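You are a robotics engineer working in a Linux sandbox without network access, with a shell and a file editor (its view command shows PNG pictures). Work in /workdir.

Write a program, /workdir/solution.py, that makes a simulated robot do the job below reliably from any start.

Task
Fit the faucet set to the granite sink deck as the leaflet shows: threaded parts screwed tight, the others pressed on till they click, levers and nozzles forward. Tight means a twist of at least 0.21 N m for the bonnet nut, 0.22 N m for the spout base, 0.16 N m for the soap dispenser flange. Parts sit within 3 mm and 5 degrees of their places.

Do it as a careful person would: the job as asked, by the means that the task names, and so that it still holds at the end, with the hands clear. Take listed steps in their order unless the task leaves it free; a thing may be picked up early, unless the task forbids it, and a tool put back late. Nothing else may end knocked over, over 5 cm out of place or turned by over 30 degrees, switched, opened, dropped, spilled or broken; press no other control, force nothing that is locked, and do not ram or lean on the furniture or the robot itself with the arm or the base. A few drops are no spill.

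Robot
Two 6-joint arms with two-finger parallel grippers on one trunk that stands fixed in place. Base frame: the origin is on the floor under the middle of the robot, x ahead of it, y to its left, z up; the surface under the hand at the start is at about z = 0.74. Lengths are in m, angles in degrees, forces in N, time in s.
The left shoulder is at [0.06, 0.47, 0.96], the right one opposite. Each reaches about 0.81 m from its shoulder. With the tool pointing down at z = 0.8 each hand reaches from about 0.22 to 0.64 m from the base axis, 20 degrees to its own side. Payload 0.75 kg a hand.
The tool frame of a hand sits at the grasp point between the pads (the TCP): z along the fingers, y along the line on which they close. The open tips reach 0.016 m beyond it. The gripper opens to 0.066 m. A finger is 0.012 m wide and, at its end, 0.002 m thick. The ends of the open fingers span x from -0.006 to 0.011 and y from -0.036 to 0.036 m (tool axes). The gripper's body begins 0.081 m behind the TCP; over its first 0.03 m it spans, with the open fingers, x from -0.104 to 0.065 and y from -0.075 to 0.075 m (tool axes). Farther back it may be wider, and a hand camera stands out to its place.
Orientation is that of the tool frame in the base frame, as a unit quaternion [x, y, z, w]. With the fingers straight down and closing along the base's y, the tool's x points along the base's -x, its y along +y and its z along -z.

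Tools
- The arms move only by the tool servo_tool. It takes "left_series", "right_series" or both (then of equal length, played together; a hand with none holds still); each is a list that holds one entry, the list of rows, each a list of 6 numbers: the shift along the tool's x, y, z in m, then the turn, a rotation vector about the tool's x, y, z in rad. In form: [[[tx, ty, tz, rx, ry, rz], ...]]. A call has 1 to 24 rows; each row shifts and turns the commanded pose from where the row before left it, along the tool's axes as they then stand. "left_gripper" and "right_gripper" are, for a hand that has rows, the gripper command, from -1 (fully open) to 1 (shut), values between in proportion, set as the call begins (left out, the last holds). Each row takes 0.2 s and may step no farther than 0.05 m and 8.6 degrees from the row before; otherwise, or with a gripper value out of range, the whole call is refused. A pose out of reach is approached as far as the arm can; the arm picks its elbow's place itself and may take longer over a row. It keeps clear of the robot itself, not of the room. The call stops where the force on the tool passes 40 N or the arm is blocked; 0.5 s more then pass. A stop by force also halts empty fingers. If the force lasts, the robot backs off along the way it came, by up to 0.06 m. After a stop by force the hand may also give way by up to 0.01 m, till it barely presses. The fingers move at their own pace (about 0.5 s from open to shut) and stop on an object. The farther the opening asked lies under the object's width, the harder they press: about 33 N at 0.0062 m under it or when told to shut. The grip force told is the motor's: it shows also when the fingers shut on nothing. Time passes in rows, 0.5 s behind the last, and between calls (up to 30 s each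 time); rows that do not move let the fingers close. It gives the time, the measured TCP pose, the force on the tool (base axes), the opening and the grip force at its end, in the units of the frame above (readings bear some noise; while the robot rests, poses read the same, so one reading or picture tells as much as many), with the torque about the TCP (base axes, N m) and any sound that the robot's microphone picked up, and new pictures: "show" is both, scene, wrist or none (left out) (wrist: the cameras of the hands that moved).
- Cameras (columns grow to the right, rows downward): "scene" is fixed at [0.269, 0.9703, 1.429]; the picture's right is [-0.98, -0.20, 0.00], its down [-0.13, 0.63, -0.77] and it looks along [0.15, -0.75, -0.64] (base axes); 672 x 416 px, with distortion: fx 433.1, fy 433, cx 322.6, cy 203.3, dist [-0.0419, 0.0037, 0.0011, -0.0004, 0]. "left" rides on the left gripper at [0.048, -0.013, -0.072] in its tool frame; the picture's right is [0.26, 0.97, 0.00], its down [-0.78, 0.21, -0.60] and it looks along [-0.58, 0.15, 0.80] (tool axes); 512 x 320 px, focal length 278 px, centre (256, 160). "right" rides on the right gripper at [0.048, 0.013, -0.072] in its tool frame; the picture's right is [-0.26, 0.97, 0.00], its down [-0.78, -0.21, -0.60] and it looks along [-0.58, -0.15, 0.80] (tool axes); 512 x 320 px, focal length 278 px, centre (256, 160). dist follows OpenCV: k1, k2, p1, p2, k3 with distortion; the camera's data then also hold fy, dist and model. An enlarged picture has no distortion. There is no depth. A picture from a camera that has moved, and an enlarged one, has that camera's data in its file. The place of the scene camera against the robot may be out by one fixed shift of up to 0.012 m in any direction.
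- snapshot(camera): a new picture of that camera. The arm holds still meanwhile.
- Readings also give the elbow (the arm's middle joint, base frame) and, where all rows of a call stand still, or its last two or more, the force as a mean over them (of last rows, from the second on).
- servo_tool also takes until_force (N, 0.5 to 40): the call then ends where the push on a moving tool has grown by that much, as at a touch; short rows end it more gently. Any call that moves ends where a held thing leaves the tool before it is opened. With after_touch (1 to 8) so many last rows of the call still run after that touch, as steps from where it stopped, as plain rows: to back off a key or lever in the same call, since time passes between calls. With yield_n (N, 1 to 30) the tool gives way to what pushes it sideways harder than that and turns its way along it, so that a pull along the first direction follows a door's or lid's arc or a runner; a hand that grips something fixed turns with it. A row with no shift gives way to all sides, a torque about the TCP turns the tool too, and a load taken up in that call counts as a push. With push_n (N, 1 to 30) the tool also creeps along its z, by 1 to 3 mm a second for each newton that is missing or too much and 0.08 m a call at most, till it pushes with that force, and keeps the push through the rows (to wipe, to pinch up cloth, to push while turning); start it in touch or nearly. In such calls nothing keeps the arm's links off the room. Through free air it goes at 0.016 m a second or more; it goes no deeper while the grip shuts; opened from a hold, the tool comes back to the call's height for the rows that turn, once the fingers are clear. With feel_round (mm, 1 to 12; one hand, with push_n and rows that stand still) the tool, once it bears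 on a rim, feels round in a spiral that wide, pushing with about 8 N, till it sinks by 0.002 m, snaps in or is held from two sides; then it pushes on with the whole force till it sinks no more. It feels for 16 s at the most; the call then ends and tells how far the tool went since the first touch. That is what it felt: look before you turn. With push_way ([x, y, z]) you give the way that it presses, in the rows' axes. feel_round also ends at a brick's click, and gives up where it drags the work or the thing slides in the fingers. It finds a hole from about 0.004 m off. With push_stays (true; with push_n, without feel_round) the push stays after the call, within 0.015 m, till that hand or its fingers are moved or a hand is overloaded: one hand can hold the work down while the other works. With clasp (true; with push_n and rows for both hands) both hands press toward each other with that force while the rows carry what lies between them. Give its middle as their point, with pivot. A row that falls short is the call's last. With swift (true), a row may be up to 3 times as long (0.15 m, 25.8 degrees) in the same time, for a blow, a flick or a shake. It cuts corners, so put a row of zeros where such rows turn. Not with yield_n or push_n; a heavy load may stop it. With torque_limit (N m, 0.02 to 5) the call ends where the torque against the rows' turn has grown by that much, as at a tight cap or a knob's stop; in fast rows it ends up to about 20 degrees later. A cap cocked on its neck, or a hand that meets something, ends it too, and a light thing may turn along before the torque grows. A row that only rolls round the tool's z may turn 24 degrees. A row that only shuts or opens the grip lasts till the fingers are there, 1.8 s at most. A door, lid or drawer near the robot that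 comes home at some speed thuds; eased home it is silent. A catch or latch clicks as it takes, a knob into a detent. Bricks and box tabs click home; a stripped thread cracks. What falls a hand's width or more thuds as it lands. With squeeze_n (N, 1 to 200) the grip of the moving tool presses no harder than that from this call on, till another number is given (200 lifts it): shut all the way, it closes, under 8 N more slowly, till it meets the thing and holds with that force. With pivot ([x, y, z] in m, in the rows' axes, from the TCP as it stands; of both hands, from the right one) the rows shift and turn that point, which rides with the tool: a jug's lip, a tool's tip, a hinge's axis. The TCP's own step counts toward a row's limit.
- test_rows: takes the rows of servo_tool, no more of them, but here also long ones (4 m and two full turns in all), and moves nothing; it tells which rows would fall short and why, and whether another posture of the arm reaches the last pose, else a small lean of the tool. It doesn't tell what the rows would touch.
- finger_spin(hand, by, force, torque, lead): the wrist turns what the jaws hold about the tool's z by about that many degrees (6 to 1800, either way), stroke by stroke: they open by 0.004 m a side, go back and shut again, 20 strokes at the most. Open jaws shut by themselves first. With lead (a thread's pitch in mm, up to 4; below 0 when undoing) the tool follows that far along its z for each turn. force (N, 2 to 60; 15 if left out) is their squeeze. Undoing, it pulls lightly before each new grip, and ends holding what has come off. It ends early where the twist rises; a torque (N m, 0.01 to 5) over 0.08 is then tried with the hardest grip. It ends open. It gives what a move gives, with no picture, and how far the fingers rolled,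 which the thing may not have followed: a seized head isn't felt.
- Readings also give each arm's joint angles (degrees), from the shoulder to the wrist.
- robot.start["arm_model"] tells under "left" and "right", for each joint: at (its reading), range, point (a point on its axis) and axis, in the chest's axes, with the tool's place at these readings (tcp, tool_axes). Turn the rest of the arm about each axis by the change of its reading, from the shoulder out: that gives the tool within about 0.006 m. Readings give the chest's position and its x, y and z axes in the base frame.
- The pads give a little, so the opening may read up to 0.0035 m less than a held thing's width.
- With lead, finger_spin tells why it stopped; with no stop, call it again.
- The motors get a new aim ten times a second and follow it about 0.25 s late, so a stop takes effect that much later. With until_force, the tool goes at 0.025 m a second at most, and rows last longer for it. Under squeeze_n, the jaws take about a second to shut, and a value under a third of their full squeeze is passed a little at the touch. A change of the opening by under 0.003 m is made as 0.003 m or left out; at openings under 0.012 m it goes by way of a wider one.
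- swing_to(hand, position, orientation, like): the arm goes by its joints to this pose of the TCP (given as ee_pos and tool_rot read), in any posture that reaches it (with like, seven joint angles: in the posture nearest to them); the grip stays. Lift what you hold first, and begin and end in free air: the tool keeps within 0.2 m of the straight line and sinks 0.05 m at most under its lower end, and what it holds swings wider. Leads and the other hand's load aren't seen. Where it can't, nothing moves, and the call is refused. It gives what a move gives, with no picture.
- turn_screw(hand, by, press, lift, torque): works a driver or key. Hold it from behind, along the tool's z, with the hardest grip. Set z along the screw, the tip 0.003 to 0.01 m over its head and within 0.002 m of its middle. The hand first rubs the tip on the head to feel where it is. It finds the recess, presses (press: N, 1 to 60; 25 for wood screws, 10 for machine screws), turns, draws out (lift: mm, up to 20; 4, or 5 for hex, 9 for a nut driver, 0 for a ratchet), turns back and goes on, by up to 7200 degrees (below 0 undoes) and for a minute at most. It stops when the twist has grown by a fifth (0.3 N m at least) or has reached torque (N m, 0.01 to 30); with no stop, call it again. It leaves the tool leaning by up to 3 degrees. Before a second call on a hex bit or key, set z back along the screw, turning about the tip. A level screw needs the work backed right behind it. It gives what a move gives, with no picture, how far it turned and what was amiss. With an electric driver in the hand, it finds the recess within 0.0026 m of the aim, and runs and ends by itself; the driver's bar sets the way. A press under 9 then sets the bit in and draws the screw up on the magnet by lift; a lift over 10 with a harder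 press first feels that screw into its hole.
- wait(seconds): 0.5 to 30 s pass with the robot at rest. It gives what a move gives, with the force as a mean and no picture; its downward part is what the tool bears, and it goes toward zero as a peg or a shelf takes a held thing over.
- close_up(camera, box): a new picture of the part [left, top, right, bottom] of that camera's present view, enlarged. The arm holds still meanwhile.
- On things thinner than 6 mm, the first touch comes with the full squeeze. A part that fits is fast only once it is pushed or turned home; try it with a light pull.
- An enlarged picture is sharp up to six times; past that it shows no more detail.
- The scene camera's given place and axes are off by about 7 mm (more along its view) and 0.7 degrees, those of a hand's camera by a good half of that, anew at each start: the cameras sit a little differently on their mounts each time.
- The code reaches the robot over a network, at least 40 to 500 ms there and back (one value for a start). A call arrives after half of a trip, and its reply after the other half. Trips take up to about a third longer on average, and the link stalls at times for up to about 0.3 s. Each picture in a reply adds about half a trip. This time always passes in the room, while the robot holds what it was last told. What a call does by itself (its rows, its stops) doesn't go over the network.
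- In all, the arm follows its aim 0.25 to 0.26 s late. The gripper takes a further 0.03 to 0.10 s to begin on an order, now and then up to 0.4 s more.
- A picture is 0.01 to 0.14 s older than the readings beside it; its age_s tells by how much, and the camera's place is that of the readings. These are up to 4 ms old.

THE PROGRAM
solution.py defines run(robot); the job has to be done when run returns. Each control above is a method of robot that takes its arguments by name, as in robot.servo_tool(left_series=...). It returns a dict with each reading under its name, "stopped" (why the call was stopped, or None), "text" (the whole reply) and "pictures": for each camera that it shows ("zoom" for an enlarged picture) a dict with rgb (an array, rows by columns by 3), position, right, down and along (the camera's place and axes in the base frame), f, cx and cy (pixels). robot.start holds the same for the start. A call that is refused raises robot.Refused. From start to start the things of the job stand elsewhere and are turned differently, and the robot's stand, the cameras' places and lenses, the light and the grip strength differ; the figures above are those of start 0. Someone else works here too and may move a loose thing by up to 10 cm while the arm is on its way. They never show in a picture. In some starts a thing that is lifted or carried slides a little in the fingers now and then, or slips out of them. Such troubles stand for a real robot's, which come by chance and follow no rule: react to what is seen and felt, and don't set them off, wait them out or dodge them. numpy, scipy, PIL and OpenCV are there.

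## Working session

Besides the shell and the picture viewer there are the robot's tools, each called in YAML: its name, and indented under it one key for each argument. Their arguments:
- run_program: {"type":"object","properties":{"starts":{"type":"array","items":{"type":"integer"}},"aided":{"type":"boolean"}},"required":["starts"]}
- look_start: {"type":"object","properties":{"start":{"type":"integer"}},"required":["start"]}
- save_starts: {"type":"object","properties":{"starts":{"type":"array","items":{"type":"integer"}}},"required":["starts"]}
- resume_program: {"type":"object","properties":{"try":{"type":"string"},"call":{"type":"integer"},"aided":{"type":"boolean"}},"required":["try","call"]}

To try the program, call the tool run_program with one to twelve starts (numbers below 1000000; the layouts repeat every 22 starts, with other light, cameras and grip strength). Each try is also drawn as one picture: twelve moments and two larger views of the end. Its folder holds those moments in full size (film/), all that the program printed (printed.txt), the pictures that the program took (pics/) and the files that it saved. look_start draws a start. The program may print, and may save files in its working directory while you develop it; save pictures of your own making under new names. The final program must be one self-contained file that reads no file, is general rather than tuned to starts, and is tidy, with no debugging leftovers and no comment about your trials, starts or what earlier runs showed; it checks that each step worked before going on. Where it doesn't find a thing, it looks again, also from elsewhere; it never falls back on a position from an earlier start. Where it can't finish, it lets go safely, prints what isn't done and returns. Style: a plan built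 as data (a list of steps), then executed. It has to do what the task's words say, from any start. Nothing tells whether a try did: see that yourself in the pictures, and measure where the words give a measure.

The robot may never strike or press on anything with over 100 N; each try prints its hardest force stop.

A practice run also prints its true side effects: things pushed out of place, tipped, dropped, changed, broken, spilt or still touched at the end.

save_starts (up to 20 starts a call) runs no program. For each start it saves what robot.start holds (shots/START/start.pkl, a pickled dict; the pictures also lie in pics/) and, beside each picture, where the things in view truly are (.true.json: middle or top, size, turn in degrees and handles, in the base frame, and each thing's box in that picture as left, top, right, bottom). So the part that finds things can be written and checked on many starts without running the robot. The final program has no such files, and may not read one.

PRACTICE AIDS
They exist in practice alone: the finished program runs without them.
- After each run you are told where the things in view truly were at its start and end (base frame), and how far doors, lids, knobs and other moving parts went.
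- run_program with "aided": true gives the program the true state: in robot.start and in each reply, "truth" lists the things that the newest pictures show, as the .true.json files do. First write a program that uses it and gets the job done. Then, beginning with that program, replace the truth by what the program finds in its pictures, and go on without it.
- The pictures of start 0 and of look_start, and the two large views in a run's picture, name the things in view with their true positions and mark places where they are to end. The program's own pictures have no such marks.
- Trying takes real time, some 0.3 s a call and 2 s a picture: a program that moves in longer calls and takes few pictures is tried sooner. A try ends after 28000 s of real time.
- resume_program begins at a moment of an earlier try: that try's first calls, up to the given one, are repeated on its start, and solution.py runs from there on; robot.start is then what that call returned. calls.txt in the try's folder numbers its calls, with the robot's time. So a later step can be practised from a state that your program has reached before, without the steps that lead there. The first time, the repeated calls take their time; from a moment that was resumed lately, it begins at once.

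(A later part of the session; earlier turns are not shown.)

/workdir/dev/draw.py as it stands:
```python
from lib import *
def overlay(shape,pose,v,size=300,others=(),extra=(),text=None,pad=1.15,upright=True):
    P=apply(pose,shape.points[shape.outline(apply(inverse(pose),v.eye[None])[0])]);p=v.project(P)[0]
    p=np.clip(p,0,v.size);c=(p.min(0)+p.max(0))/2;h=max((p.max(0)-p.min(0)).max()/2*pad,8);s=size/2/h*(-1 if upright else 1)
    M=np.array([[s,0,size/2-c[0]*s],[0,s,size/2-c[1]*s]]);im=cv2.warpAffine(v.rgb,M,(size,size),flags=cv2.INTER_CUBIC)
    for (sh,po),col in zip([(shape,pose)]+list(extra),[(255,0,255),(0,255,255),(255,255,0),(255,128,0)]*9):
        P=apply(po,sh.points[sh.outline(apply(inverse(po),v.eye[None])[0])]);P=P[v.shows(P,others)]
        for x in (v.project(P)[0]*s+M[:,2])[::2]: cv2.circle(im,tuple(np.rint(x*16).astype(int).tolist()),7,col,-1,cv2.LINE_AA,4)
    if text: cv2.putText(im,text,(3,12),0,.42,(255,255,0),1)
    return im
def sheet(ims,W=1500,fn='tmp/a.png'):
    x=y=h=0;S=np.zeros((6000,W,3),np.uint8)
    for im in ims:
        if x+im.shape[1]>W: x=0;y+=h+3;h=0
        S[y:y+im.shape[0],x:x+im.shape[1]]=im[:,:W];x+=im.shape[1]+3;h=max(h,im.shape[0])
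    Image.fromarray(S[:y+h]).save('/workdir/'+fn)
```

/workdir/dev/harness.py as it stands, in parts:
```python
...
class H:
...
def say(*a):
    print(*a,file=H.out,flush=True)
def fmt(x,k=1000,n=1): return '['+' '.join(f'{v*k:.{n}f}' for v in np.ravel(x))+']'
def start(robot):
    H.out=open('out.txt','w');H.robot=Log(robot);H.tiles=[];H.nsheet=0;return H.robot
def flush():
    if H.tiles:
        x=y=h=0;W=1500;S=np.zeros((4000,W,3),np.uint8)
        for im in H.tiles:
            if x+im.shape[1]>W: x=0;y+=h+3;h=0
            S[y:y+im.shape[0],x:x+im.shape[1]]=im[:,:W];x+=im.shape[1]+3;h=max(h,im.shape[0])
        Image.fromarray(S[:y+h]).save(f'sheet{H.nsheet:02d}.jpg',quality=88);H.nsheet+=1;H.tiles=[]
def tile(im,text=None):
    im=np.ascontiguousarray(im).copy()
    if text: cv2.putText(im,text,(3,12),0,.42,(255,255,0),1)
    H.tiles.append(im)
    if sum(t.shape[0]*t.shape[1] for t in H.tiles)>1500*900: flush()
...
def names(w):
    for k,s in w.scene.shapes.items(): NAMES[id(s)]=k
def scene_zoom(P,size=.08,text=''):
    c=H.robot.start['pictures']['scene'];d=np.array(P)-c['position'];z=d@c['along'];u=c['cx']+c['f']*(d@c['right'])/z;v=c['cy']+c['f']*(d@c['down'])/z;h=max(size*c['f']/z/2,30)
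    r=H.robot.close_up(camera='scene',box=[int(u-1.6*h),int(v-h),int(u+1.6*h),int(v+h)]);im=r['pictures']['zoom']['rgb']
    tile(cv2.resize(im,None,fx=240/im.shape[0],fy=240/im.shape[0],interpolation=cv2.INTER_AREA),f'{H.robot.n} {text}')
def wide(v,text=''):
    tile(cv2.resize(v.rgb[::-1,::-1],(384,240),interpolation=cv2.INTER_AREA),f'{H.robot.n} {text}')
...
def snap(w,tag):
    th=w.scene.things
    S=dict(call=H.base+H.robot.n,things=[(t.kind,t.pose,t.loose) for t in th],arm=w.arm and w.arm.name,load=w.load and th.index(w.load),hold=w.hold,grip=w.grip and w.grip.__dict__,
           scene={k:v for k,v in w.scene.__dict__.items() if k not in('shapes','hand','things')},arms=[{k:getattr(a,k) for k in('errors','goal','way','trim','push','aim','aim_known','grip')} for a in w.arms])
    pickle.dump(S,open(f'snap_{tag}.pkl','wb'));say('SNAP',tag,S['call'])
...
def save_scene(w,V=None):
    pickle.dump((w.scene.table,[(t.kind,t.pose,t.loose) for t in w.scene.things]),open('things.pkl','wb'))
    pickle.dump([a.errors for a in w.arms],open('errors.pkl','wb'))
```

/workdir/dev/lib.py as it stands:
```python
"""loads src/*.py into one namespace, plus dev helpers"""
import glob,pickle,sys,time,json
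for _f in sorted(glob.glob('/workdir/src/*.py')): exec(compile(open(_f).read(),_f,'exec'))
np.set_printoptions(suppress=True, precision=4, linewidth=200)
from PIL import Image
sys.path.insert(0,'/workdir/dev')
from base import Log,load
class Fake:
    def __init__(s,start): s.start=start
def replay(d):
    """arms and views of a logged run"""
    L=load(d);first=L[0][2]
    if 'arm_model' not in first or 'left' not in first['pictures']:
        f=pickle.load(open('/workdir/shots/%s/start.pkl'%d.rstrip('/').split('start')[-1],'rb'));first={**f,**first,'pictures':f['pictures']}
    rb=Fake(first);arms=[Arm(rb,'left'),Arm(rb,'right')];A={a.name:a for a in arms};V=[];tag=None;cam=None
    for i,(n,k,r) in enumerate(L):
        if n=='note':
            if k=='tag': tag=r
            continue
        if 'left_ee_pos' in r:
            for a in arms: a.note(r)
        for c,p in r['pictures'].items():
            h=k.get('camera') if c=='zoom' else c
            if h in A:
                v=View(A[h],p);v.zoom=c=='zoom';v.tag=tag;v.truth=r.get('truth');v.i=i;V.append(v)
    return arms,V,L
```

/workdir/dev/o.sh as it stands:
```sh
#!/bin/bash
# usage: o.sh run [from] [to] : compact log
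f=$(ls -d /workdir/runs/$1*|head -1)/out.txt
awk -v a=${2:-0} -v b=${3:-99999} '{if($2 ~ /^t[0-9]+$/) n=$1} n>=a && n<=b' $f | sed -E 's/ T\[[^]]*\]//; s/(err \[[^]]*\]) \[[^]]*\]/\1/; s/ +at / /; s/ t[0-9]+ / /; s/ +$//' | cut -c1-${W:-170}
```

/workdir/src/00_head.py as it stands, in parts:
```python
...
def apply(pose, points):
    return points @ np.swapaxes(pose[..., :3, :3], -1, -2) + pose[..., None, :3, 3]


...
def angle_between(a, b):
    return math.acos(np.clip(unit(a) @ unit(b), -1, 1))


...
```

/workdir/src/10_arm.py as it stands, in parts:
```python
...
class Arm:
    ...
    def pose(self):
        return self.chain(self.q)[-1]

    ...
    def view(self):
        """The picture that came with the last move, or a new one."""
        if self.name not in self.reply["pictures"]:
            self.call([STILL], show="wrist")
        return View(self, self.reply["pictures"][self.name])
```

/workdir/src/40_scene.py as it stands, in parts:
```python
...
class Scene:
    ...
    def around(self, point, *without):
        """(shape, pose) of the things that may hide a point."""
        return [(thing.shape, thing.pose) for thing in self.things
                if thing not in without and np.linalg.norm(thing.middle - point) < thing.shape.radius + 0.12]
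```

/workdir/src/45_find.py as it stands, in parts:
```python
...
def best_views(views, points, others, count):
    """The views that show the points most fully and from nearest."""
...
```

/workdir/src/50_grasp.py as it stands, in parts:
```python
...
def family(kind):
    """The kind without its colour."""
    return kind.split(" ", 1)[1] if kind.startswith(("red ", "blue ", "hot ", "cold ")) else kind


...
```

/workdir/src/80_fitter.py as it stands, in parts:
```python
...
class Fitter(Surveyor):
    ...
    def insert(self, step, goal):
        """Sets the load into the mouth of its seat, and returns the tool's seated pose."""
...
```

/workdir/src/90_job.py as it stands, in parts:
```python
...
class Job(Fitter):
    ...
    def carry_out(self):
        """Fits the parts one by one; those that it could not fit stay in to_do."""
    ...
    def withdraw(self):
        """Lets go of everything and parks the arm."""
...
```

```bash
cd /workdir; cat > dev/full.py <<'E'
"""whole job with logging"""
from harness import *
import traceback,resource
def note(*a):
    say(*a);print(*a,file=H.steps,flush=True)
def now(): return f'#{H.base+H.robot.n}'
class J(Job):
    def find_all(s,views,steps,points=None):
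        t=time.process_time();H.quiet=True;r=super().find_all(views,steps,points);H.quiet=False
        note('FIND',now(),len(views),'missing',r,round(time.process_time()-t),'s');s.V=views
        if points is not None: pickle.dump(([a.errors for a in s.arms],points,s.arm.reply.get('truth')),open('cal.pkl','wb'))
        return r
    def survey(s,steps):
        old=[(t.kind,t.middle) for t in s.scene.things];super().survey(steps)
        if not old: save_scene(s)
        for th in s.scene.things:
            d=[np.linalg.norm(m-th.middle) for k,m in old if k==th.kind]
            if old and (not d or min(d)>.004):
                note('  MOVED',th.kind,fmt(th.middle,n=0),'by',round(min(d or [9])*1e3),'lean',round(angle_between(th.pose[:3,2],UP)/DEG))
                o=s.scene.around(th.middle,th);b=best_views(s.V,apply(th.pose,th.shape.points),o,1)
                if b: tile(overlay(th.shape,th.pose,b[0],size=160,others=o,text=f'{now()} found {th.kind}'))
    def fit(s,step):
        i=PLAN.index(step);snap(s,f'{i}_{H.base+H.robot.n}');note(f'STEP {i} {step.part} {now()} t{s.arm.reply["time_s"]:.0f}')
        try: super().fit(step)
        except Exception as e:
            note('  TROUBLE',now(),repr(e),'<',' '.join(f.name for f in traceback.extract_tb(e.__traceback__)[1:]))
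            try: scene_zoom(s.arm.pose[:3,3],.12,'trouble');wide(s.arm.view(),'trouble')
            except Exception as e2: say('nopic',e2)
            raise
    def free_hand(s):
        try: super().free_hand()
        except Exception as e: note('  FREE TROUBLE',now(),repr(e),'<',' '.join(f.name for f in traceback.extract_tb(e.__traceback__)[1:]));raise
    def grab(s,thing,move):
        T=thing.pose@move.grasp
        note(f'  grab {now()} {move.arm.name[0]} cost {move.cost:.0f} grip {move.grip.low}/{move.grip.depth} tilt {math.degrees(math.acos(-T[2,2])):.0f} at {fmt(thing.middle,n=0)}'+('' if move.final else f' > {fmt(move.pose[:2,3],n=0)}'))
        super().grab(thing,move)
    def enter(s,step,seat):
        n=H.robot.n;r=super().enter(step,seat);note(f'  enter {now()} calls {H.robot.n-n}','MISS' if r is None else fmt((r-seat)[:2,3]));return r
    def screw(s,step,seat):
        n=H.robot.n;r=super().screw(step,seat);note(f'  screw {now()} calls {H.robot.n-n} twist {r:.2f}');return r
    def fasten(s,step,seat):
        r=super().fasten(step,seat)
        if not r: note('  NOT FAST',now())
        return r
    def fasten_again(s,step,thing):
        c=sum(a.clicks for a in s.arms);r=super().fasten_again(step,thing);note('  again',now(),r,'clicks',sum(a.clicks for a in s.arms)-c);return r
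    def check(s,step,thing):
        r=super().check(step,thing);P=thing.middle
        T=sorted([t for t in s.arm.reply.get('truth') or [] if family(step.part).split()[-1] in t['name'] and 'deck' not in t['name']],key=lambda t:np.linalg.norm(P-t['centre']))[:1]
        note(f'  check {now()} h {r[0]*1e3:.1f} turn {r[1]/DEG:.1f}',*[f"| true foot {t['foot_top_z'][0]*1e3-808-step.seat:.0f} tilt {t['tilt']}" for t in T]);return r
def begin(robot):
    H.steps=open('steps.txt','w');return start(robot)
def whole(w):
    names(w)
    try: w.carry_out();w.withdraw();note('LEFT',[s.part for s in w.to_do],now(),'t',round(w.arm.reply['time_s']),'cpu',round(time.process_time()),'real',round(time.time()-H.t0),'MB',resource.getrusage(0).ru_maxrss>>10)
    except Exception: note('CRASH',traceback.format_exc())
    finally: flush()
E
cat > solution.py <<'E'
import sys; sys.path.insert(0,'/workdir/dev')
from full import *
def run(robot):
    whole(J(begin(robot),PLAN))
E
python3 -c "import solution"
```

```text
(no output)
```

run_program:
  starts: [1,3,7,10,14,16]
  aided: true

```text
start 1: the program ran to its end; ended at 3955 s after 1487 calls; force stops 2, the hardest at 40 N; side effects: none; picture: runs/033_start1/film.png
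truly, at the start (base frame, m): granite sink deck middle [0.626, 0.106, 0.791], turned -91.0 degrees; red faucet cartridge middle [0.556, -0.235, 0.796], turned -91.0 degrees; handle escutcheon middle [0.396, 0.408, 0.758], turned 118.0 degrees; blue faucet cartridge middle [0.555, -0.291, 0.796], turned -91.0 degrees; handle escutcheon middle [0.435, -0.36, 0.758], turned -175.0 degrees; spout gasket middle [0.439, -0.26, 0.787], turned -91.0 degrees; soap pump middle [0.735, -0.301, 0.748], turned -171.0 degrees; side sprayer middle [0.478, 0.211, 0.754], turned -79.0 degrees; bonnet nut middle [0.366, 0.273, 0.748], turned -64.0 degrees; hot lever handle middle [0.489, 0.269, 0.756], turned -88.0 degrees; red index button middle [0.5, -0.233, 0.779], turned -91.0 degrees; bonnet nut middle [0.501, 0.094, 0.748], turned 143.0 degrees; cold lever handle middle [0.4, -0.049, 0.756], turned -63.0 degrees; blue index button middle [0.499, -0.289, 0.779], turned -91.0 degrees; spout base middle [0.455, -0.155, 0.76], turned 161.0 degrees; gooseneck spout middle [0.676, 0.423, 0.848], turned -90.0 degrees
truly, at the end (base frame, m): granite sink deck middle [0.594, 0.155, 0.791], turned -106.0 degrees; handle escutcheon middle [0.583, 0.116, 0.826], turned 135.0 degrees; handle escutcheon middle [0.627, 0.271, 0.826], turned -40.0 degrees; soap pump middle [0.539, -0.037, 0.819], turned 168.0 degrees; side sprayer middle [0.555, 0.041, 0.86], turned -103.0 degrees; hot lever handle middle [0.603, 0.277, 0.861], turned -106.0 degrees; red index button middle [0.627, 0.27, 0.879], turned -31.0 degrees; cold lever handle middle [0.56, 0.122, 0.861], turned -106.0 degrees; blue index button middle [0.584, 0.116, 0.879], turned -36.0 degrees; spout base middle [0.605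, 0.193, 0.831], turned 156.0 degrees; gooseneck spout middle [0.553, 0.21, 0.923], turned -107.0 degrees; soap dispenser flange middle [0.539, -0.037, 0.82], turned -158.0 degrees; soap pump head middle [0.518, -0.032, 0.858], turned -106.0 degrees; sprayer holder middle [0.561, 0.039, 0.814], turned 126.0 degrees; air gap cover middle [0.649, 0.347, 0.837], turned -160.0 degrees
gasket: the gasket does not sit right
gasket: the gasket is not on its station
gasket: the gasket is not on its station
gasket: the gasket is not on its station
gasket fitted at the spout stud
blue cartridge fitted at the cold valve
red cartridge fitted at the hot valve
spout base fitted at the spout stud
nut fitted at the cold valve
nut fitted at the hot valve
escutcheon fitted at the cold valve
escutcheon fitted at the hot valve
cold lever fitted at the cold valve
hot lever fitted at the hot valve
blue button fitted at the cold valve
red button fitted at the hot valve
cap fitted at the air gap body
cover fitted at the air gap body
flange fitted at the soap stud
holder fitted at the sprayer hole
pump fitted at the soap stud
pump head fitted at the soap stud
sprayer fitted at the sprayer hole
spout: the deck is not where it was
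spout: the spout is not on its station
spout: the spout is not on its station
spout: the spout is not on its station
spout: the arm was stopped on its way
spout: the arm was stopped on its way

start 3: the program ran to its end; ended at 1255 s after 439 calls; force stops 0; side effects: none; picture: runs/033_start3/film.png
truly, at the start (base frame, m): granite sink deck middle [0.536, 0.183, 0.791], turned -83.0 degrees; red faucet cartridge middle [0.562, -0.131, 0.796], turned -88.0 degrees; handle escutcheon middle [0.334, 0.518, 0.758], turned -167.0 degrees; blue faucet cartridge middle [0.565, -0.187, 0.796], turned -88.0 degrees; handle escutcheon middle [0.315, 0.044, 0.758], turned -87.0 degrees; spout gasket middle [0.447, -0.164, 0.787], turned -88.0 degrees; soap pump middle [0.309, -0.066, 0.748], turned -19.0 degrees; side sprayer middle [0.499, 0.662, 0.754], turned -30.0 degrees; bonnet nut middle [0.397, 0.304, 0.748], turned 96.0 degrees; hot lever handle middle [0.361, 0.678, 0.756], turned 46.0 degrees; red index button middle [0.506, -0.134, 0.779], turned -88.0 degrees; bonnet nut middle [0.415, 0.39, 0.748], turned -52.0 degrees; cold lever handle middle [0.383, 0.14, 0.756], turned 31.0 degrees; blue index button middle [0.509, -0.19, 0.779], turned -88.0 degrees; spout base middle [0.303, 0.206, 0.76], turned -89.0 degrees; gooseneck spout middle [0.547, 0.519, 0.848], turned -88.0 degrees
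truly, at the end (base frame, m): granite sink deck middle [0.536, 0.183, 0.791], turned -83.0 degrees; red faucet cartridge middle [0.556, -0.131, 0.796], turned -84.0 degrees; handle escutcheon middle [0.334, 0.518, 0.758], turned -167.0 degrees; blue faucet cartridge middle [0.559, -0.187, 0.796], turned -85.0 degrees; handle escutcheon middle [0.315, 0.044, 0.758], turned -87.0 degrees; spout gasket middle [0.53, 0.226, 0.828], turned -133.0 degrees; soap pump middle [0.309, -0.066, 0.748], turned -19.0 degrees; side sprayer middle [0.499, 0.662, 0.754], turned -30.0 degrees; bonnet nut middle [0.397, 0.304, 0.748], turned 96.0 degrees; hot lever handle middle [0.361, 0.678, 0.756], turned 46.0 degrees; red index button middle [0.5, -0.134, 0.779], turned -87.0 degrees; bonnet nut middle [0.415, 0.39, 0.748], turned -52.0 degrees; cold lever handle middle [0.383, 0.14, 0.756], turned 31.0 degrees; blue index button middle [0.503, -0.19, 0.779], turned -87.0 degrees; spout base middle [0.303, 0.206, 0.76], turned -89.0 degrees; gooseneck spout middle [0.547, 0.519, 0.848], turned -88.0 degrees
gasket: the gasket does not sit right
gasket: the gasket does not sit right
gasket: the gasket is not on its station
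gasket: the gasket is not on its station
gasket: the gasket is not on its station
gasket: out of reach
out of reach

start 7: the program ran to its end; ended at 832 s after 275 calls; force stops 0; side effects: none; picture: runs/033_start7/film.png
truly, at the start (base frame, m): granite sink deck middle [0.598, -0.07, 0.791], turned -92.0 degrees; red faucet cartridge middle [0.537, -0.352, 0.796], turned -90.0 degrees; handle escutcheon middle [0.383, 0.26, 0.758], turned 81.0 degrees; blue faucet cartridge middle [0.537, -0.408, 0.796], turned -90.0 degrees; handle escutcheon middle [0.392, -0.275, 0.758], turned 164.0 degrees; spout gasket middle [0.42, -0.38, 0.787], turned -90.0 degrees; soap pump middle [0.589, -0.492, 0.748], turned 167.0 degrees; side sprayer middle [0.358, 0.375, 0.754], turned -3.0 degrees; bonnet nut middle [0.338, 0.187, 0.748], turned -24.0 degrees; hot lever handle middle [0.471, 0.449, 0.756], turned -169.0 degrees; red index button middle [0.481, -0.352, 0.779], turned -90.0 degrees; bonnet nut middle [0.37, -0.111, 0.748], turned -99.0 degrees; cold lever handle middle [0.459, -0.131, 0.756], turned -10.0 degrees; blue index button middle [0.481, -0.408, 0.779], turned -90.0 degrees; spout base middle [0.365, 0.107, 0.76], turned 90.0 degrees; gooseneck spout middle [0.597, 0.267, 0.848], turned -83.0 degrees
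truly, at the end (base frame, m): granite sink deck middle [0.598, -0.07, 0.791], turned -92.0 degrees; red faucet cartridge middle [0.54, -0.353, 0.796], turned -87.0 degrees; handle escutcheon middle [0.383, 0.26, 0.758], turned 81.0 degrees; blue faucet cartridge middle [0.541, -0.409, 0.796], turned -87.0 degrees; handle escutcheon middle [0.392, -0.275, 0.758], turned 164.0 degrees; spout gasket middle [0.599, -0.031, 0.827], turned 23.0 degrees; soap pump middle [0.589, -0.492, 0.748], turned 167.0 degrees; side sprayer middle [0.358, 0.375, 0.754], turned -3.0 degrees; bonnet nut middle [0.338, 0.187, 0.748], turned -24.0 degrees; hot lever handle middle [0.471, 0.449, 0.756], turned -169.0 degrees; red index button middle [0.485, -0.355, 0.779], turned -89.0 degrees; bonnet nut middle [0.37, -0.111, 0.748], turned -99.0 degrees; cold lever handle middle [0.459, -0.131, 0.756], turned -10.0 degrees; blue index button middle [0.485, -0.41, 0.779], turned -89.0 degrees; spout base middle [0.365, 0.107, 0.76], turned 90.0 degrees; gooseneck spout middle [0.597, 0.267, 0.848], turned -83.0 degrees
gasket: the gasket is not on its station
gasket: the gasket is not on its station
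gasket: the gasket is not on its station
gasket: the gasket is not on its station
gasket: the gasket is not on its station
gasket: the gasket is not on its station

start 10: the program ran to its end; ended at 902 s after 293 calls; force stops 0; side effects: none; picture: runs/033_start10/film.png
truly, at the start (base frame, m): granite sink deck middle [0.585, 0.101, 0.791], turned -89.0 degrees; red faucet cartridge middle [0.522, -0.2, 0.796], turned -85.0 degrees; handle escutcheon middle [0.34, 0.389, 0.758], turned 26.0 degrees; blue faucet cartridge middle [0.526, -0.256, 0.796], turned -85.0 degrees; handle escutcheon middle [0.315, -0.157, 0.758], turned -154.0 degrees; spout gasket middle [0.407, -0.237, 0.787], turned -85.0 degrees; soap pump middle [0.7, -0.18, 0.748], turned 118.0 degrees; side sprayer middle [0.425, 0.561, 0.754], turned -31.0 degrees; bonnet nut middle [0.365, 0.304, 0.748], turned 144.0 degrees; hot lever handle middle [0.439, 0.284, 0.756], turned -19.0 degrees; red index button middle [0.466, -0.204, 0.779], turned -85.0 degrees; bonnet nut middle [0.344, -0.04, 0.748], turned -113.0 degrees; cold lever handle middle [0.459, -0.057, 0.756], turned -5.0 degrees; blue index button middle [0.47, -0.26, 0.779], turned -85.0 degrees; spout base middle [0.353, 0.193, 0.76], turned -42.0 degrees; gooseneck spout middle [0.568, 0.441, 0.848], turned -91.0 degrees
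truly, at the end (base frame, m): granite sink deck middle [0.585, 0.101, 0.791], turned -89.0 degrees; red faucet cartridge middle [0.522, -0.2, 0.796], turned -85.0 degrees; handle escutcheon middle [0.34, 0.389, 0.758], turned 26.0 degrees; blue faucet cartridge middle [0.526, -0.256, 0.796], turned -85.0 degrees; spout gasket middle [0.584, 0.142, 0.828], turned 100.0 degrees; soap pump middle [0.7, -0.18, 0.748], turned 118.0 degrees; side sprayer middle [0.425, 0.561, 0.754], turned -31.0 degrees; bonnet nut middle [0.365, 0.304, 0.748], turned 144.0 degrees; hot lever handle middle [0.439, 0.284, 0.756], turned -19.0 degrees; red index button middle [0.466, -0.205, 0.779], turned -85.0 degrees; bonnet nut middle [0.344, -0.04, 0.748], turned -113.0 degrees; cold lever handle middle [0.459, -0.057, 0.756], turned -5.0 degrees; blue index button middle [0.47, -0.261, 0.779], turned -85.0 degrees; spout base middle [0.353, 0.193, 0.76], turned -42.0 degrees; gooseneck spout middle [0.568, 0.441, 0.848], turned -91.0 degrees; soap dispenser flange middle [0.317, -0.297, 0.752], turned -53.0 degrees
gasket: the gasket lies badly in the fingers
gasket: the gasket is not on its station
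gasket: the gasket is not on its station
gasket: the gasket is not on its station
gasket: the gasket is not on its station
gasket: the gasket is not on its station

start 14: the program ran to its end; ended at 2642 s after 1083 calls; force stops 2, the hardest at 42 N; side effects: none; picture: runs/033_start14/film.png
truly, at the start (base frame, m): granite sink deck middle [0.528, 0.037, 0.791], turned -92.0 degrees; red faucet cartridge middle [0.487, -0.302, 0.796], turned -90.0 degrees; handle escutcheon middle [0.454, 0.517, 0.758], turned -165.0 degrees; blue faucet cartridge middle [0.487, -0.358, 0.796], turned -90.0 degrees; handle escutcheon middle [0.3, -0.195, 0.758], turned 137.0 degrees; spout gasket middle [0.37, -0.33, 0.787], turned -90.0 degrees; soap pump middle [0.492, -0.442, 0.748], turned -90.0 degrees; side sprayer middle [0.269, 0.297, 0.754], turned -136.0 degrees; bonnet nut middle [0.381, 0.406, 0.748], turned -87.0 degrees; hot lever handle middle [0.348, 0.244, 0.756], turned 6.0 degrees; red index button middle [0.431, -0.302, 0.779], turned -90.0 degrees; bonnet nut middle [0.291, -0.08, 0.748], turned -8.0 degrees; cold lever handle middle [0.406, -0.186, 0.756], turned 55.0 degrees; blue index button middle [0.431, -0.358, 0.779], turned -90.0 degrees; gooseneck spout middle [0.578, 0.4, 0.848], turned -83.0 degrees; soap dispenser flange middle [0.284, -0.298, 0.752], turned -58.0 degrees
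truly, at the end (base frame, m): granite sink deck middle [0.528, 0.036, 0.791], turned -92.0 degrees; handle escutcheon middle [0.531, 0.156, 0.826], turned 115.0 degrees; handle escutcheon middle [0.527, -0.005, 0.826], turned 34.0 degrees; spout gasket middle [0.529, 0.076, 0.809], turned -122.0 degrees; soap pump middle [0.311, -0.133, 0.748], turned -42.0 degrees; side sprayer middle [0.269, 0.297, 0.754], turned -136.0 degrees; hot lever handle middle [0.507, 0.156, 0.861], turned -91.0 degrees; red index button middle [0.532, 0.156, 0.879], turned 111.0 degrees; cold lever handle middle [0.502, 0.002, 0.861], turned -106.0 degrees; blue index button middle [0.526, -0.005, 0.878], turned 8.0 degrees; spout base middle [0.529, 0.076, 0.831], turned 148.0 degrees; gooseneck spout middle [0.578, 0.4, 0.848], turned -83.0 degrees; soap dispenser flange middle [0.522, -0.164, 0.82], turned 112.0 degrees; soap pump head middle [0.356, 0.152, 0.751], turned -104.0 degrees; sprayer holder middle [0.524, -0.084, 0.814], turned 83.0 degrees; air gap cover middle [0.534, 0.236, 0.837], turned 113.0 degrees
gasket: the arm was stopped on its way
gasket fitted at the spout stud
blue cartridge fitted at the cold valve
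red cartridge fitted at the hot valve
spout base fitted at the spout stud
nut fitted at the cold valve
nut fitted at the hot valve
escutcheon fitted at the cold valve
escutcheon fitted at the hot valve
cold lever fitted at the cold valve
hot lever fitted at the hot valve
blue button fitted at the cold valve
red button fitted at the hot valve
cap fitted at the air gap body
cover fitted at the air gap body
flange: the flange is not where it was
flange fitted at the soap stud
holder fitted at the sprayer hole
pump: the pump lies badly in the fingers
pump: the arm was stopped on its way
pump: the arm was stopped on its way
pump: the arm was stopped on its way
pump: the pump is not in the fingers
pump: the arm was stopped on its way

start 16: the program ran to its end; ended at 952 s after 270 calls; force stops 0; side effects: none; picture: runs/033_start16/film.png
truly, at the start (base frame, m): granite sink deck middle [0.487, 0.016, 0.791], turned -89.0 degrees; red faucet cartridge middle [0.487, -0.302, 0.796], turned -90.0 degrees; handle escutcheon middle [0.287, 0.011, 0.758], turned 23.0 degrees; blue faucet cartridge middle [0.487, -0.358, 0.796], turned -90.0 degrees; handle escutcheon middle [0.281, -0.194, 0.758], turned 108.0 degrees; spout gasket middle [0.37, -0.33, 0.787], turned -90.0 degrees; soap pump middle [0.63, -0.364, 0.748], turned -179.0 degrees; side sprayer middle [0.372, 0.442, 0.754], turned 2.0 degrees; bonnet nut middle [0.269, 0.252, 0.748], turned -175.0 degrees; hot lever handle middle [0.359, 0.263, 0.756], turned -28.0 degrees; red index button middle [0.431, -0.302, 0.779], turned -90.0 degrees; bonnet nut middle [0.289, -0.126, 0.748], turned 89.0 degrees; cold lever handle middle [0.286, -0.378, 0.756], turned 2.0 degrees; blue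 index button middle [0.431, -0.358, 0.779], turned -90.0 degrees; spout base middle [0.272, 0.105, 0.76], turned -90.0 degrees; gooseneck spout middle [0.539, 0.382, 0.848], turned -89.0 degrees
truly, at the end (base frame, m): granite sink deck middle [0.487, 0.016, 0.791], turned -89.0 degrees; red faucet cartridge middle [0.487, -0.302, 0.796], turned -90.0 degrees; blue faucet cartridge middle [0.487, -0.358, 0.796], turned -90.0 degrees; handle escutcheon middle [0.281, -0.194, 0.758], turned 108.0 degrees; soap pump middle [0.63, -0.364, 0.748], turned -179.0 degrees; side sprayer middle [0.372, 0.442, 0.754], turned 2.0 degrees; bonnet nut middle [0.269, 0.252, 0.748], turned -175.0 degrees; hot lever handle middle [0.359, 0.263, 0.756], turned -28.0 degrees; red index button middle [0.431, -0.302, 0.779], turned -90.0 degrees; bonnet nut middle [0.289, -0.126, 0.748], turned 89.0 degrees; cold lever handle middle [0.286, -0.378, 0.756], turned 2.0 degrees; blue index button middle [0.431, -0.358, 0.779], turned -90.0 degrees; spout base middle [0.272, 0.105, 0.76], turned -90.0 degrees; gooseneck spout middle [0.539, 0.382, 0.848], turned -89.0 degrees; soap dispenser flange middle [0.608, -0.164, 0.752], turned -58.0 degrees; soap pump head middle [0.365, -0.139, 0.751], turned 108.0 degrees
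gasket: the gasket is not where it was
gasket: the gasket is not where it was
gasket: the gasket is not on its station
gasket: the gasket is not on its station
gasket: the gasket is not where it was
gasket: the gasket is not on its station
```

```bash
cd /workdir; cat runs/033_start1/steps.txt | cut -c1-150
```

```text
FIND #62 54 missing [] 42 s
STEP 0 gasket #62 t212
  grab #64 r cost 8 grip -2/9.0 tilt 15 at [436 -256 783] > [366 16]
  grab #81 l cost 4 grip 0/9.0 tilt 25 at [365 19 737]
  enter #98 calls 7 [0.3 0.6]
  check #106 h 10.5 turn 0.0 | true foot 6 tilt 29
  grab #107 l cost 0 grip -2/9.0 tilt 25 at [621 152 814]
  again #118 True clicks 0
  check #120 h 10.5 turn 0.0 | true foot 5 tilt 29
  grab #121 l cost 0 grip -2/9.0 tilt 25 at [621 152 814]
  again #130 True clicks 0
  check #132 h 10.6 turn 0.0 | true foot 4 tilt 29
  grab #133 l cost 0 grip -2/9.0 tilt 25 at [621 152 814]
  again #142 True clicks 0
  check #144 h 10.8 turn 0.0 | true foot 7 tilt 21
  TROUBLE #144 Failed('the gasket does not sit right') < fit finish
FIND #177 26 missing [] 10 s
  MOVED tray [516 -258 754] by 4 lean 0
  MOVED red button [492 -230 774] by 6 lean 0
  MOVED blue button [492 -286 774] by 5 lean 0
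  MOVED red cartridge [549 -230 792] by 5 lean 0
  MOVED blue cartridge [548 -286 792] by 4 lean 0
STEP 0 gasket #177 t514
  TROUBLE #179 Lost('the gasket is not on its station') < fit finish check check
FIND #212 26 missing [] 11 s
  MOVED gasket [620 152 818] by 17 lean 0
STEP 0 gasket #212 t636
  TROUBLE #214 Lost('the gasket is not on its station') < fit finish check check
FIND #245 26 missing [] 12 s
  MOVED gasket [621 152 816] by 13 lean 0
STEP 0 gasket #245 t762
  TROUBLE #247 Lost('the gasket is not on its station') < fit finish check check
FIND #281 26 missing [] 11 s
  MOVED gasket [620 152 816] by 14 lean 0
STEP 0 gasket #281 t896
  check #283 h 4.4 turn 0.0 | true foot 7 tilt 21
  grab #284 l cost 1 grip -2/9.0 tilt 30 at [624 153 810]
  again #293 True clicks 0
  check #295 h 10.8 turn 0.0 | true foot 7 tilt 21
  grab #296 l cost 0 grip -2/9.0 tilt 24 at [621 152 815]
  again #305 True clicks 0
  check #307 h 12.4 turn 0.0 | true foot 7 tilt 21
  grab #308 l cost 0 grip -2/9.0 tilt 25 at [621 152 816]
  again #318 True clicks 0
  check #320 h 0.1 turn 0.0 | true foot 0 tilt 0
STEP 1 blue cartridge #320 t977
  grab #322 r cost 4 grip 27/9.0 tilt 20 at [549 -286 792] > [504 -2]
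  grab #339 l cost 1 grip 27/9.0 tilt 35 at [501 -1 764]
  enter #356 calls 7 [0.2 -0.3]
  check #370 h 0.7 turn 0.0 | true foot -1 tilt 3
STEP 2 red cartridge #370 t1083
  grab #372 r cost 4 grip 27/9.0 tilt 20 at [549 -230 792] > [504 -2]
  grab #389 l cost 1 grip 27/9.0 tilt 25 at [503 1 765]
  enter #405 calls 6 [0.6 0.1]
  check #417 h 0.4 turn 0.0 | true foot -1 tilt 0
STEP 3 spout base #417 t1186
  grab #419 r cost 4 grip 14/9.0 tilt 20 at [451 -151 756] > [504 -2]
  grab #435 l cost 1 grip 14/9.0 tilt 25 at [503 0 756]
  enter #458 calls 15 [-0.2 -0.0]
  screw #516 calls 58 twist 0.51
  check #520 h 0.1 turn 0.0 | true foot 0 tilt 0
STEP 4 nut #520 t1462
  grab #521 l cost 3 grip 2.5/9.0 tilt 35 at [495 98 743]
  enter #540 calls 9 [-0.5 -0.4]
  screw #622 calls 82 twist 0.37
  check #626 h 0.5 turn 0.0 | true foot 0 tilt 0
STEP 5 nut #626 t1712
  grab #627 l cost 2 grip 2.5/9.0 tilt 15 at [358 276 744]
  enter #646 calls 9 [-0.4 0.1]
  screw #691 calls 45 twist 0.36
  check #695 h -0.8 turn 0.0 | true foot 0 tilt 0
STEP 6 escutcheon #695 t1904
  grab #696 l cost 2 grip 10/9.0 tilt 45 at [388 414 753]
  enter #716 calls 10 [-1.2 -0.2]
  check #727 h 0.0 turn 0.0 | true foot 0 tilt 0
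STEP 7 escutcheon #727 t1972
  grab #730 r cost 4 grip 10/9.0 tilt 20 at [434 -357 754] > [498 -2]
  grab #746 l cost 1 grip 10/9.0 tilt 20 at [496 1 753]
  enter #763 calls 9 [-0.9 0.8]
  check #775 h -0.1 turn 0.0 | true foot 0 tilt 0
STEP 8 cold lever #775 t2083
  grab #776 l cost 1 grip 14/9.0 tilt 35 at [395 -46 752]
  enter #791 calls 6 [0.1 1.2]
  check #801 h 0.1 turn -0.0 | true foot 0 tilt 0
STEP 9 hot lever #801 t2135
  grab #802 l cost 1 grip 14/9.0 tilt 20 at [480 274 750]
  enter #815 calls 5 [-0.5 -0.1]
  check #826 h 0.8 turn -0.2 | true foot 0 tilt 0
STEP 10 blue button #826 t2186
  grab #828 r cost 5 grip 10/9.0 tilt 15 at [493 -286 774] > [438 -2]
  grab #845 l cost 1 grip 10/9.0 tilt 35 at [437 -0 745]
  enter #861 calls 6 [0.4 -0.2]
  NOT FAST #867
  check #869 h -0.4 turn 0.0 | true foot 0 tilt 0
  again #882 True clicks 0
  check #885 h 0.1 turn 0.0 | true foot 0 tilt 0
STEP 11 red button #885 t2310
  grab #887 r cost 4 grip 10/9.0 tilt 15 at [492 -229 774] > [420 -2]
  grab #904 l cost 1 grip 10/9.0 tilt 20 at [420 -0 746]
  enter #919 calls 5 [-0.1 0.1]
  check #926 h -0.5 turn 0.0 | true foot 0 tilt 0
STEP 12 cap #926 t2401
  grab #927 l cost 1 grip 2.5/9.0 tilt 15 at [479 379 742]
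  enter #942 calls 5 [-0.8 0.6]
  check #951 h 2.1 turn 0.0
STEP 13 cover #951 t2452
  grab #953 l cost 5 grip 27/9.0 tilt 61 at [364 99 759]
  enter #971 calls 7 [-1.4 1.0]
  check #980 h -0.3 turn 0.0
STEP 14 flange #980 t2524
  grab #983 r cost 2 grip 9/9.0 tilt 35 at [367 -155 748]
  enter #1033 calls 40 [0.2 0.9]
  screw #1100 calls 67 twist 0.28
  check #1104 h 0.8 turn 0.0
STEP 15 holder #1104 t2819
  grab #1105 r cost 2 grip 23/9.0 tilt 45 at [576 -369 755]
  enter #1119 calls 4 [-1.0 -1.3]
  check #1127 h 0.0 turn 0.0
STEP 16 pump #1127 t2867
  grab #1128 r cost 13 grip 30/2.7 tilt 40 at [733 -295 743] > [397 -125]
  grab #1142 r cost 4 grip 63/5 tilt 21 at [372 -95 746]
  enter #1161 calls 9 [-0.8 0.2]
  check #1170 h 0.4 turn 0.0 | true foot 0 tilt 0
STEP 17 pump head #1170 t2963
  grab #1172 l cost 5 grip 3/9.0 tilt 15 at [383 204 747] > [421 -13]
  grab #1189 r cost 1 grip 3/9.0 tilt 35 at [404 -7 747]
  enter #1212 calls 13 [-0.9 -1.1]
  check #1221 h -0.2 turn 0.3
STEP 18 sprayer #1221 t3075
  grab #1223 l cost 12 grip 34/9.0 tilt 6 at [471 215 747] > [321 68]
  grab #1239 r cost 9 grip 34/9.0 tilt 32 at [367 32 749]
  enter #1254 calls 7 [-0.7 -0.5]
  check #1262 h -0.4 turn 79.0 | true foot 0 tilt 0
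  grab #1263 r cost 8 grip 88/9.0 tilt 55 at [619 -11 855]
  check #1273 h 0.5 turn 24.1 | true foot 0 tilt 0
  grab #1274 r cost 4 grip 60/9.0 tilt 54 at [612 -10 854]
  check #1284 h 0.4 turn 10.0 | true foot 0 tilt 0
  grab #1285 r cost 2 grip 88/9.0 tilt 59 at [615 -7 855]
  check #1295 h 0.9 turn 3.5 | true foot 0 tilt 0
  grab #1296 r cost 2 grip 88/9.0 tilt 59 at [615 -7 855]
  check #1306 h 1.0 turn 3.3 | true foot 0 tilt 0
  grab #1307 r cost 2 grip 88/9.0 tilt 59 at [615 -8 854]
  check #1317 h 1.2 turn 2.8 | true foot 0 tilt 0
STEP 19 spout #1317 t3318
  grab #1320 l cost 12 grip 112/12 tilt 69 at [668 429 840]
  enter #1334 calls 6 [-0.6 1.5]
  TROUBLE #1344 Lost('the deck is not where it was') < fit finish check check follow_deck
FIND #1377 25 missing [] 46 s
STEP 19 spout #1377 t3504
  TROUBLE #1379 Lost('the spout is not on its station') < fit finish check check
FIND #1409 24 missing [] 55 s
STEP 19 spout #1409 t3639
  TROUBLE #1411 Lost('the spout is not on its station') < fit finish check check
FIND #1442 24 missing [] 49 s
  MOVED spout [617 100 917] by 76 lean 1
STEP 19 spout #1442 t3787
  TROUBLE #1444 Lost('the spout is not on its station') < fit finish check check
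LEFT ['spout'] #1486 t 3955 cpu 424 real 4741 MB 346
```

```bash
cd /workdir; dev/o.sh 033_start1/ 1317 1346 | cut -c1-190; ls runs/033_start1/*.jpg; dev/o.sh 033_start1/ 64 106
```

```text
runs/033_start1/sheet00.jpg
runs/033_start1/sheet01.jpg
runs/033_start1/sheet02.jpg
runs/033_start1/sheet03.jpg
runs/033_start1/sheet04.jpg
runs/033_start1/sheet05.jpg
runs/033_start1/sheet06.jpg
runs/033_start1/sheet07.jpg
runs/033_start1/sheet08.jpg
runs/033_start1/sheet09.jpgawk: fatal: cannot open file `/workdir/runs/033_start1/cal.pkl/out.txt' for reading: Not a directory
awk: fatal: cannot open file `/workdir/runs/033_start1/cal.pkl/out.txt' for reading: Not a directory
```

```bash
cd /workdir; for s in 3 7 10 16; do echo == $s; cat runs/033_start$s/steps.txt | cut -c1-130 | head -24; done; echo; cat runs/033_start14/steps.txt | cut -c1-130 | grep -vE "^  enter|^  screw|STEP" 
```

```text
== 3
FIND #62 54 missing [] 43 s
STEP 0 gasket #62 t178
  grab #64 r cost 7 grip -2/9.0 tilt 20 at [451 -167 789] > [390 34]
  grab #81 l cost 3 grip 0/9.0 tilt 15 at [391 32 743]
  enter #98 calls 7 [1.0 0.2]
  check #104 h 7.3 turn 0.0 | true foot -5 tilt 43
  grab #105 l cost 0 grip -2/9.0 tilt 16 at [538 218 819]
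  again #114 True clicks 0
  check #116 h 7.4 turn 0.0 | true foot -6 tilt 43
  grab #117 l cost 0 grip -2/9.0 tilt 16 at [538 218 818]
  again #126 True clicks 0
  check #128 h 6.7 turn 0.0 | true foot -5 tilt 42
  grab #129 l cost 0 grip -2/9.0 tilt 16 at [538 218 818]
  again #138 True clicks 0
  check #140 h 6.5 turn 0.0 | true foot -6 tilt 43
  TROUBLE #140 Failed('the gasket does not sit right') < fit finish
FIND #172 26 missing ['gasket'] 9 s
FIND #203 52 missing [] 13 s
  MOVED tray [529 -164 762] by 6 lean 0
  MOVED blue button [506 -193 781] by 6 lean 0
  MOVED red button [504 -138 781] by 6 lean 0
  MOVED red cartridge [560 -135 799] by 6 lean 0
  MOVED blue cartridge [562 -191 799] by 6 lean 0
  MOVED gasket [537 218 820] by 4 lean 0
== 7
FIND #60 54 missing [] 45 s
STEP 0 gasket #60 t178
  grab #62 r cost 2 grip -2/9.0 tilt 35 at [419 -378 788]
  enter #77 calls 5 [-0.5 0.4]
  TROUBLE #84 Lost('the gasket is not on its station') < fit finish check check
FIND #117 26 missing [] 11 s
  MOVED blue button [484 -407 780] by 5 lean 0
  MOVED red button [483 -351 781] by 4 lean 0
  MOVED blue cartridge [540 -405 798] by 4 lean 0
  MOVED gasket [594 -26 832] by 10 lean 0
STEP 0 gasket #117 t354
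  TROUBLE #119 Lost('the gasket is not on its station') < fit finish check check
FIND #151 26 missing [] 9 s
  MOVED gasket [593 -29 836] by 20 lean 0
STEP 0 gasket #151 t460
  check #153 h 16.5 turn 0.0 | true foot 2 tilt 25
  grab #155 r cost 1 grip -2/9.0 tilt 36 at [595 -26 824]
  again #164 True clicks 0
  TROUBLE #166 Lost('the gasket is not on its station') < fit finish check check
FIND #199 26 missing [] 10 s
  MOVED gasket [592 -27 835] by 13 lean 0
STEP 0 gasket #199 t590
  TROUBLE #201 Lost('the gasket is not on its station') < fit finish check check
FIND #233 26 missing [] 11 s
== 10
FIND #62 54 missing [] 42 s
STEP 0 gasket #62 t188
  grab #64 r cost 7 grip -2/9.0 tilt 15 at [408 -240 786] > [402 4]
  grab #81 l cost 4 grip 0/9.0 tilt 20 at [400 3 740]
  TROUBLE #88 Failed('the gasket lies badly in the fingers') < fit fetch lift measure_hold
FIND #125 26 missing [] 11 s
STEP 0 gasket #125 t387
  grab #129 l cost 4 grip 0/9.0 tilt 20 at [403 4 740]
  enter #145 calls 6 [0.9 -0.1]
  TROUBLE #151 Lost('the gasket is not on its station') < fit finish check check
FIND #183 26 missing [] 11 s
  MOVED gasket [587 137 823] by 6 lean 1
STEP 0 gasket #183 t544
  TROUBLE #185 Lost('the gasket is not on its station') < fit finish check check
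FIND #217 26 missing [] 10 s
  MOVED gasket [587 137 822] by 8 lean 0
STEP 0 gasket #217 t651
  TROUBLE #219 Lost('the gasket is not on its station') < fit finish check check
FIND #250 26 missing [] 11 s
  MOVED gasket [587 137 823] by 8 lean 0
STEP 0 gasket #250 t764
  TROUBLE #252 Lost('the gasket is not on its station') < fit finish check check
FIND #285 26 missing [] 11 s
  MOVED gasket [587 138 822] by 5 lean 1
== 16
FIND #62 54 missing [] 45 s
STEP 0 gasket #62 t210
  grab #64 r cost 2 grip -2/9.0 tilt 30 at [374 -329 789]
  enter #80 calls 6 [-0.5 -1.1]
  check #87 h 10.8 turn 0.0 | true foot 2 tilt 30
  TROUBLE #91 Lost('the gasket is not where it was') < fit finish fasten_again fasten_again aim_at sight
FIND #123 26 missing [] 9 s
STEP 0 gasket #123 t415
  check #125 h 16.6 turn 0.0 | true foot 2 tilt 30
  TROUBLE #128 Lost('the gasket is not where it was') < fit finish fasten_again fasten_again aim_at sight
FIND #161 26 missing [] 10 s
STEP 0 gasket #161 t550
  TROUBLE #163 Lost('the gasket is not on its station') < fit finish check check
FIND #196 26 missing [] 10 s
STEP 0 gasket #196 t673
  TROUBLE #198 Lost('the gasket is not on its station') < fit finish check check
FIND #229 26 missing [] 11 s
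  MOVED gasket [494 -434 745] by 496 lean 0
STEP 0 gasket #229 t796
  TROUBLE #231 Lost('the gasket is not where it was') < fit fetch aim_at sight
FIND #263 26 missing [] 11 s
  MOVED gasket [489 58 822] by 498 lean 0
STEP 0 gasket #263 t930
  TROUBLE #265 Lost('the gasket is not on its station') < fit finish check check

FIND #61 54 missing [] 44 s
  grab #63 r cost 3 grip -2/9.0 tilt 50 at [377 -325 784]
  TROUBLE #72 Lost('the arm was stopped on its way') < fit insert line_up travel
FIND #109 26 missing [] 10 s
  grab #111 l cost 3 grip 0/9.0 tilt 20 at [394 1 738]
  check #133 h 0.1 turn 0.0 | true foot 0 tilt 0
  grab #135 r cost 1 grip 27/9.0 tilt 30 at [495 -352 792]
  check #163 h -0.1 turn 0.0 | true foot -1 tilt 0
  grab #164 r cost 4 grip 27/9.0 tilt 15 at [494 -297 793] > [330 -2]
  grab #182 l cost 0 grip 27/9.0 tilt 15 at [327 -2 765]
  check #211 h 0.1 turn 0.0 | true foot -1 tilt 0
  grab #212 l cost 1 grip 14/9.0 tilt 20 at [305 83 757]
  check #277 h -0.4 turn 0.0 | true foot 0 tilt 0
  grab #278 l cost 1 grip 2.5/9.0 tilt 30 at [294 -77 745]
  check #388 h -0.5 turn 0.0 | true foot 0 tilt 0
  grab #389 l cost 2 grip 2.5/9.0 tilt 20 at [376 411 744]
  check #457 h -0.2 turn 0.0 | true foot 0 tilt 0
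  grab #460 r cost 2 grip 10/9.0 tilt 30 at [305 -191 755]
  check #486 h 0.4 turn 0.0 | true foot 0 tilt 0
  grab #489 l cost 1 grip 10/9.0 tilt 15 at [449 522 754]
  check #516 h -0.1 turn 0.0 | true foot 0 tilt 0
  grab #518 r cost 4 grip 14/9.0 tilt 10 at [411 -182 753] > [360 -27]
  grab #535 l cost 1 grip 14/9.0 tilt 30 at [356 -3 753]
  check #558 h 0.4 turn -13.9 | true foot 0 tilt 0
  grab #559 l cost 0 grip 14/9.0 tilt 30 at [506 9 858]
  check #569 h 0.5 turn 0.4 | true foot 0 tilt 0
  grab #570 l cost 1 grip 14/9.0 tilt 15 at [346 249 753]
  check #593 h 0.4 turn 0.8 | true foot 0 tilt 0
  grab #595 r cost 2 grip 10/9.0 tilt 30 at [437 -356 775]
  NOT FAST #616
  check #618 h -1.2 turn 0.0 | true foot -1 tilt 0
  again #634 True clicks 0
  check #637 h -0.6 turn 0.0 | true foot -1 tilt 0
  grab #640 r cost 4 grip 10/9.0 tilt 15 at [435 -301 775] > [360 -2]
  grab #658 l cost 1 grip 10/9.0 tilt 15 at [357 -2 747]
  check #680 h -0.2 turn 0.0 | true foot 0 tilt 0
  grab #681 l cost 1 grip 2.5/9.0 tilt 15 at [399 75 745]
  check #704 h 2.0 turn 0.0
  grab #706 l cost 5 grip 27/9.0 tilt 35 at [415 -75 757]
  check #732 h -1.5 turn 0.0
  TROUBLE #735 Lost('the flange is not where it was') < fit fetch aim_at sight
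FIND #768 26 missing [] 19 s
  MOVED tray [458 -328 755] by 5 lean 0
  MOVED flange [298 -373 749] by 78 lean 0
  grab #771 r cost 2 grip 9/9.0 tilt 20 at [298 -373 750]
  check #841 h 0.1 turn 0.0
  grab #842 r cost 1 grip 23/9.0 tilt 30 at [727 -309 756]
  check #866 h 0.5 turn 0.0
  grab #867 r cost 4 grip 63/5 tilt 52 at [503 -436 743]
  TROUBLE #874 Failed('the pump lies badly in the fingers') < fit fetch lift measure_hold
FIND #912 26 missing [] 18 s
  MOVED pump [309 -142 747] by 7 lean 81
  grab #914 r cost 3 grip 63/5 tilt 57 at [310 -140 745]
  TROUBLE #915 Lost('the arm was stopped on its way') < fit fetch grab grab travel
FIND #951 26 missing [] 18 s
  grab #953 r cost 3 grip 63/5 tilt 57 at [310 -140 746]
  TROUBLE #954 Lost('the arm was stopped on its way') < fit fetch grab grab travel
FIND #989 26 missing [] 17 s
  grab #991 r cost 3 grip 63/5 tilt 56 at [310 -140 745]
  TROUBLE #992 Lost('the arm was stopped on its way') < fit fetch grab grab travel
FIND #1030 26 missing [] 18 s
  grab #1032 r cost 3 grip 63/5 tilt 57 at [310 -140 745]
  TROUBLE #1037 Lost('the pump is not in the fingers') < fit fetch grab grab feel_load
FIND #1073 26 missing [] 16 s
  MOVED pump [315 -130 746] by 11 lean 81
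  grab #1076 r cost 3 grip 63/5 tilt 57 at [316 -128 745]
  TROUBLE #1077 Lost('the arm was stopped on its way') < fit fetch grab grab travel
LEFT ['pump', 'pump head', 'sprayer', 'spout'] #1083 t 2642 cpu 274 real 3305 MB 308
```

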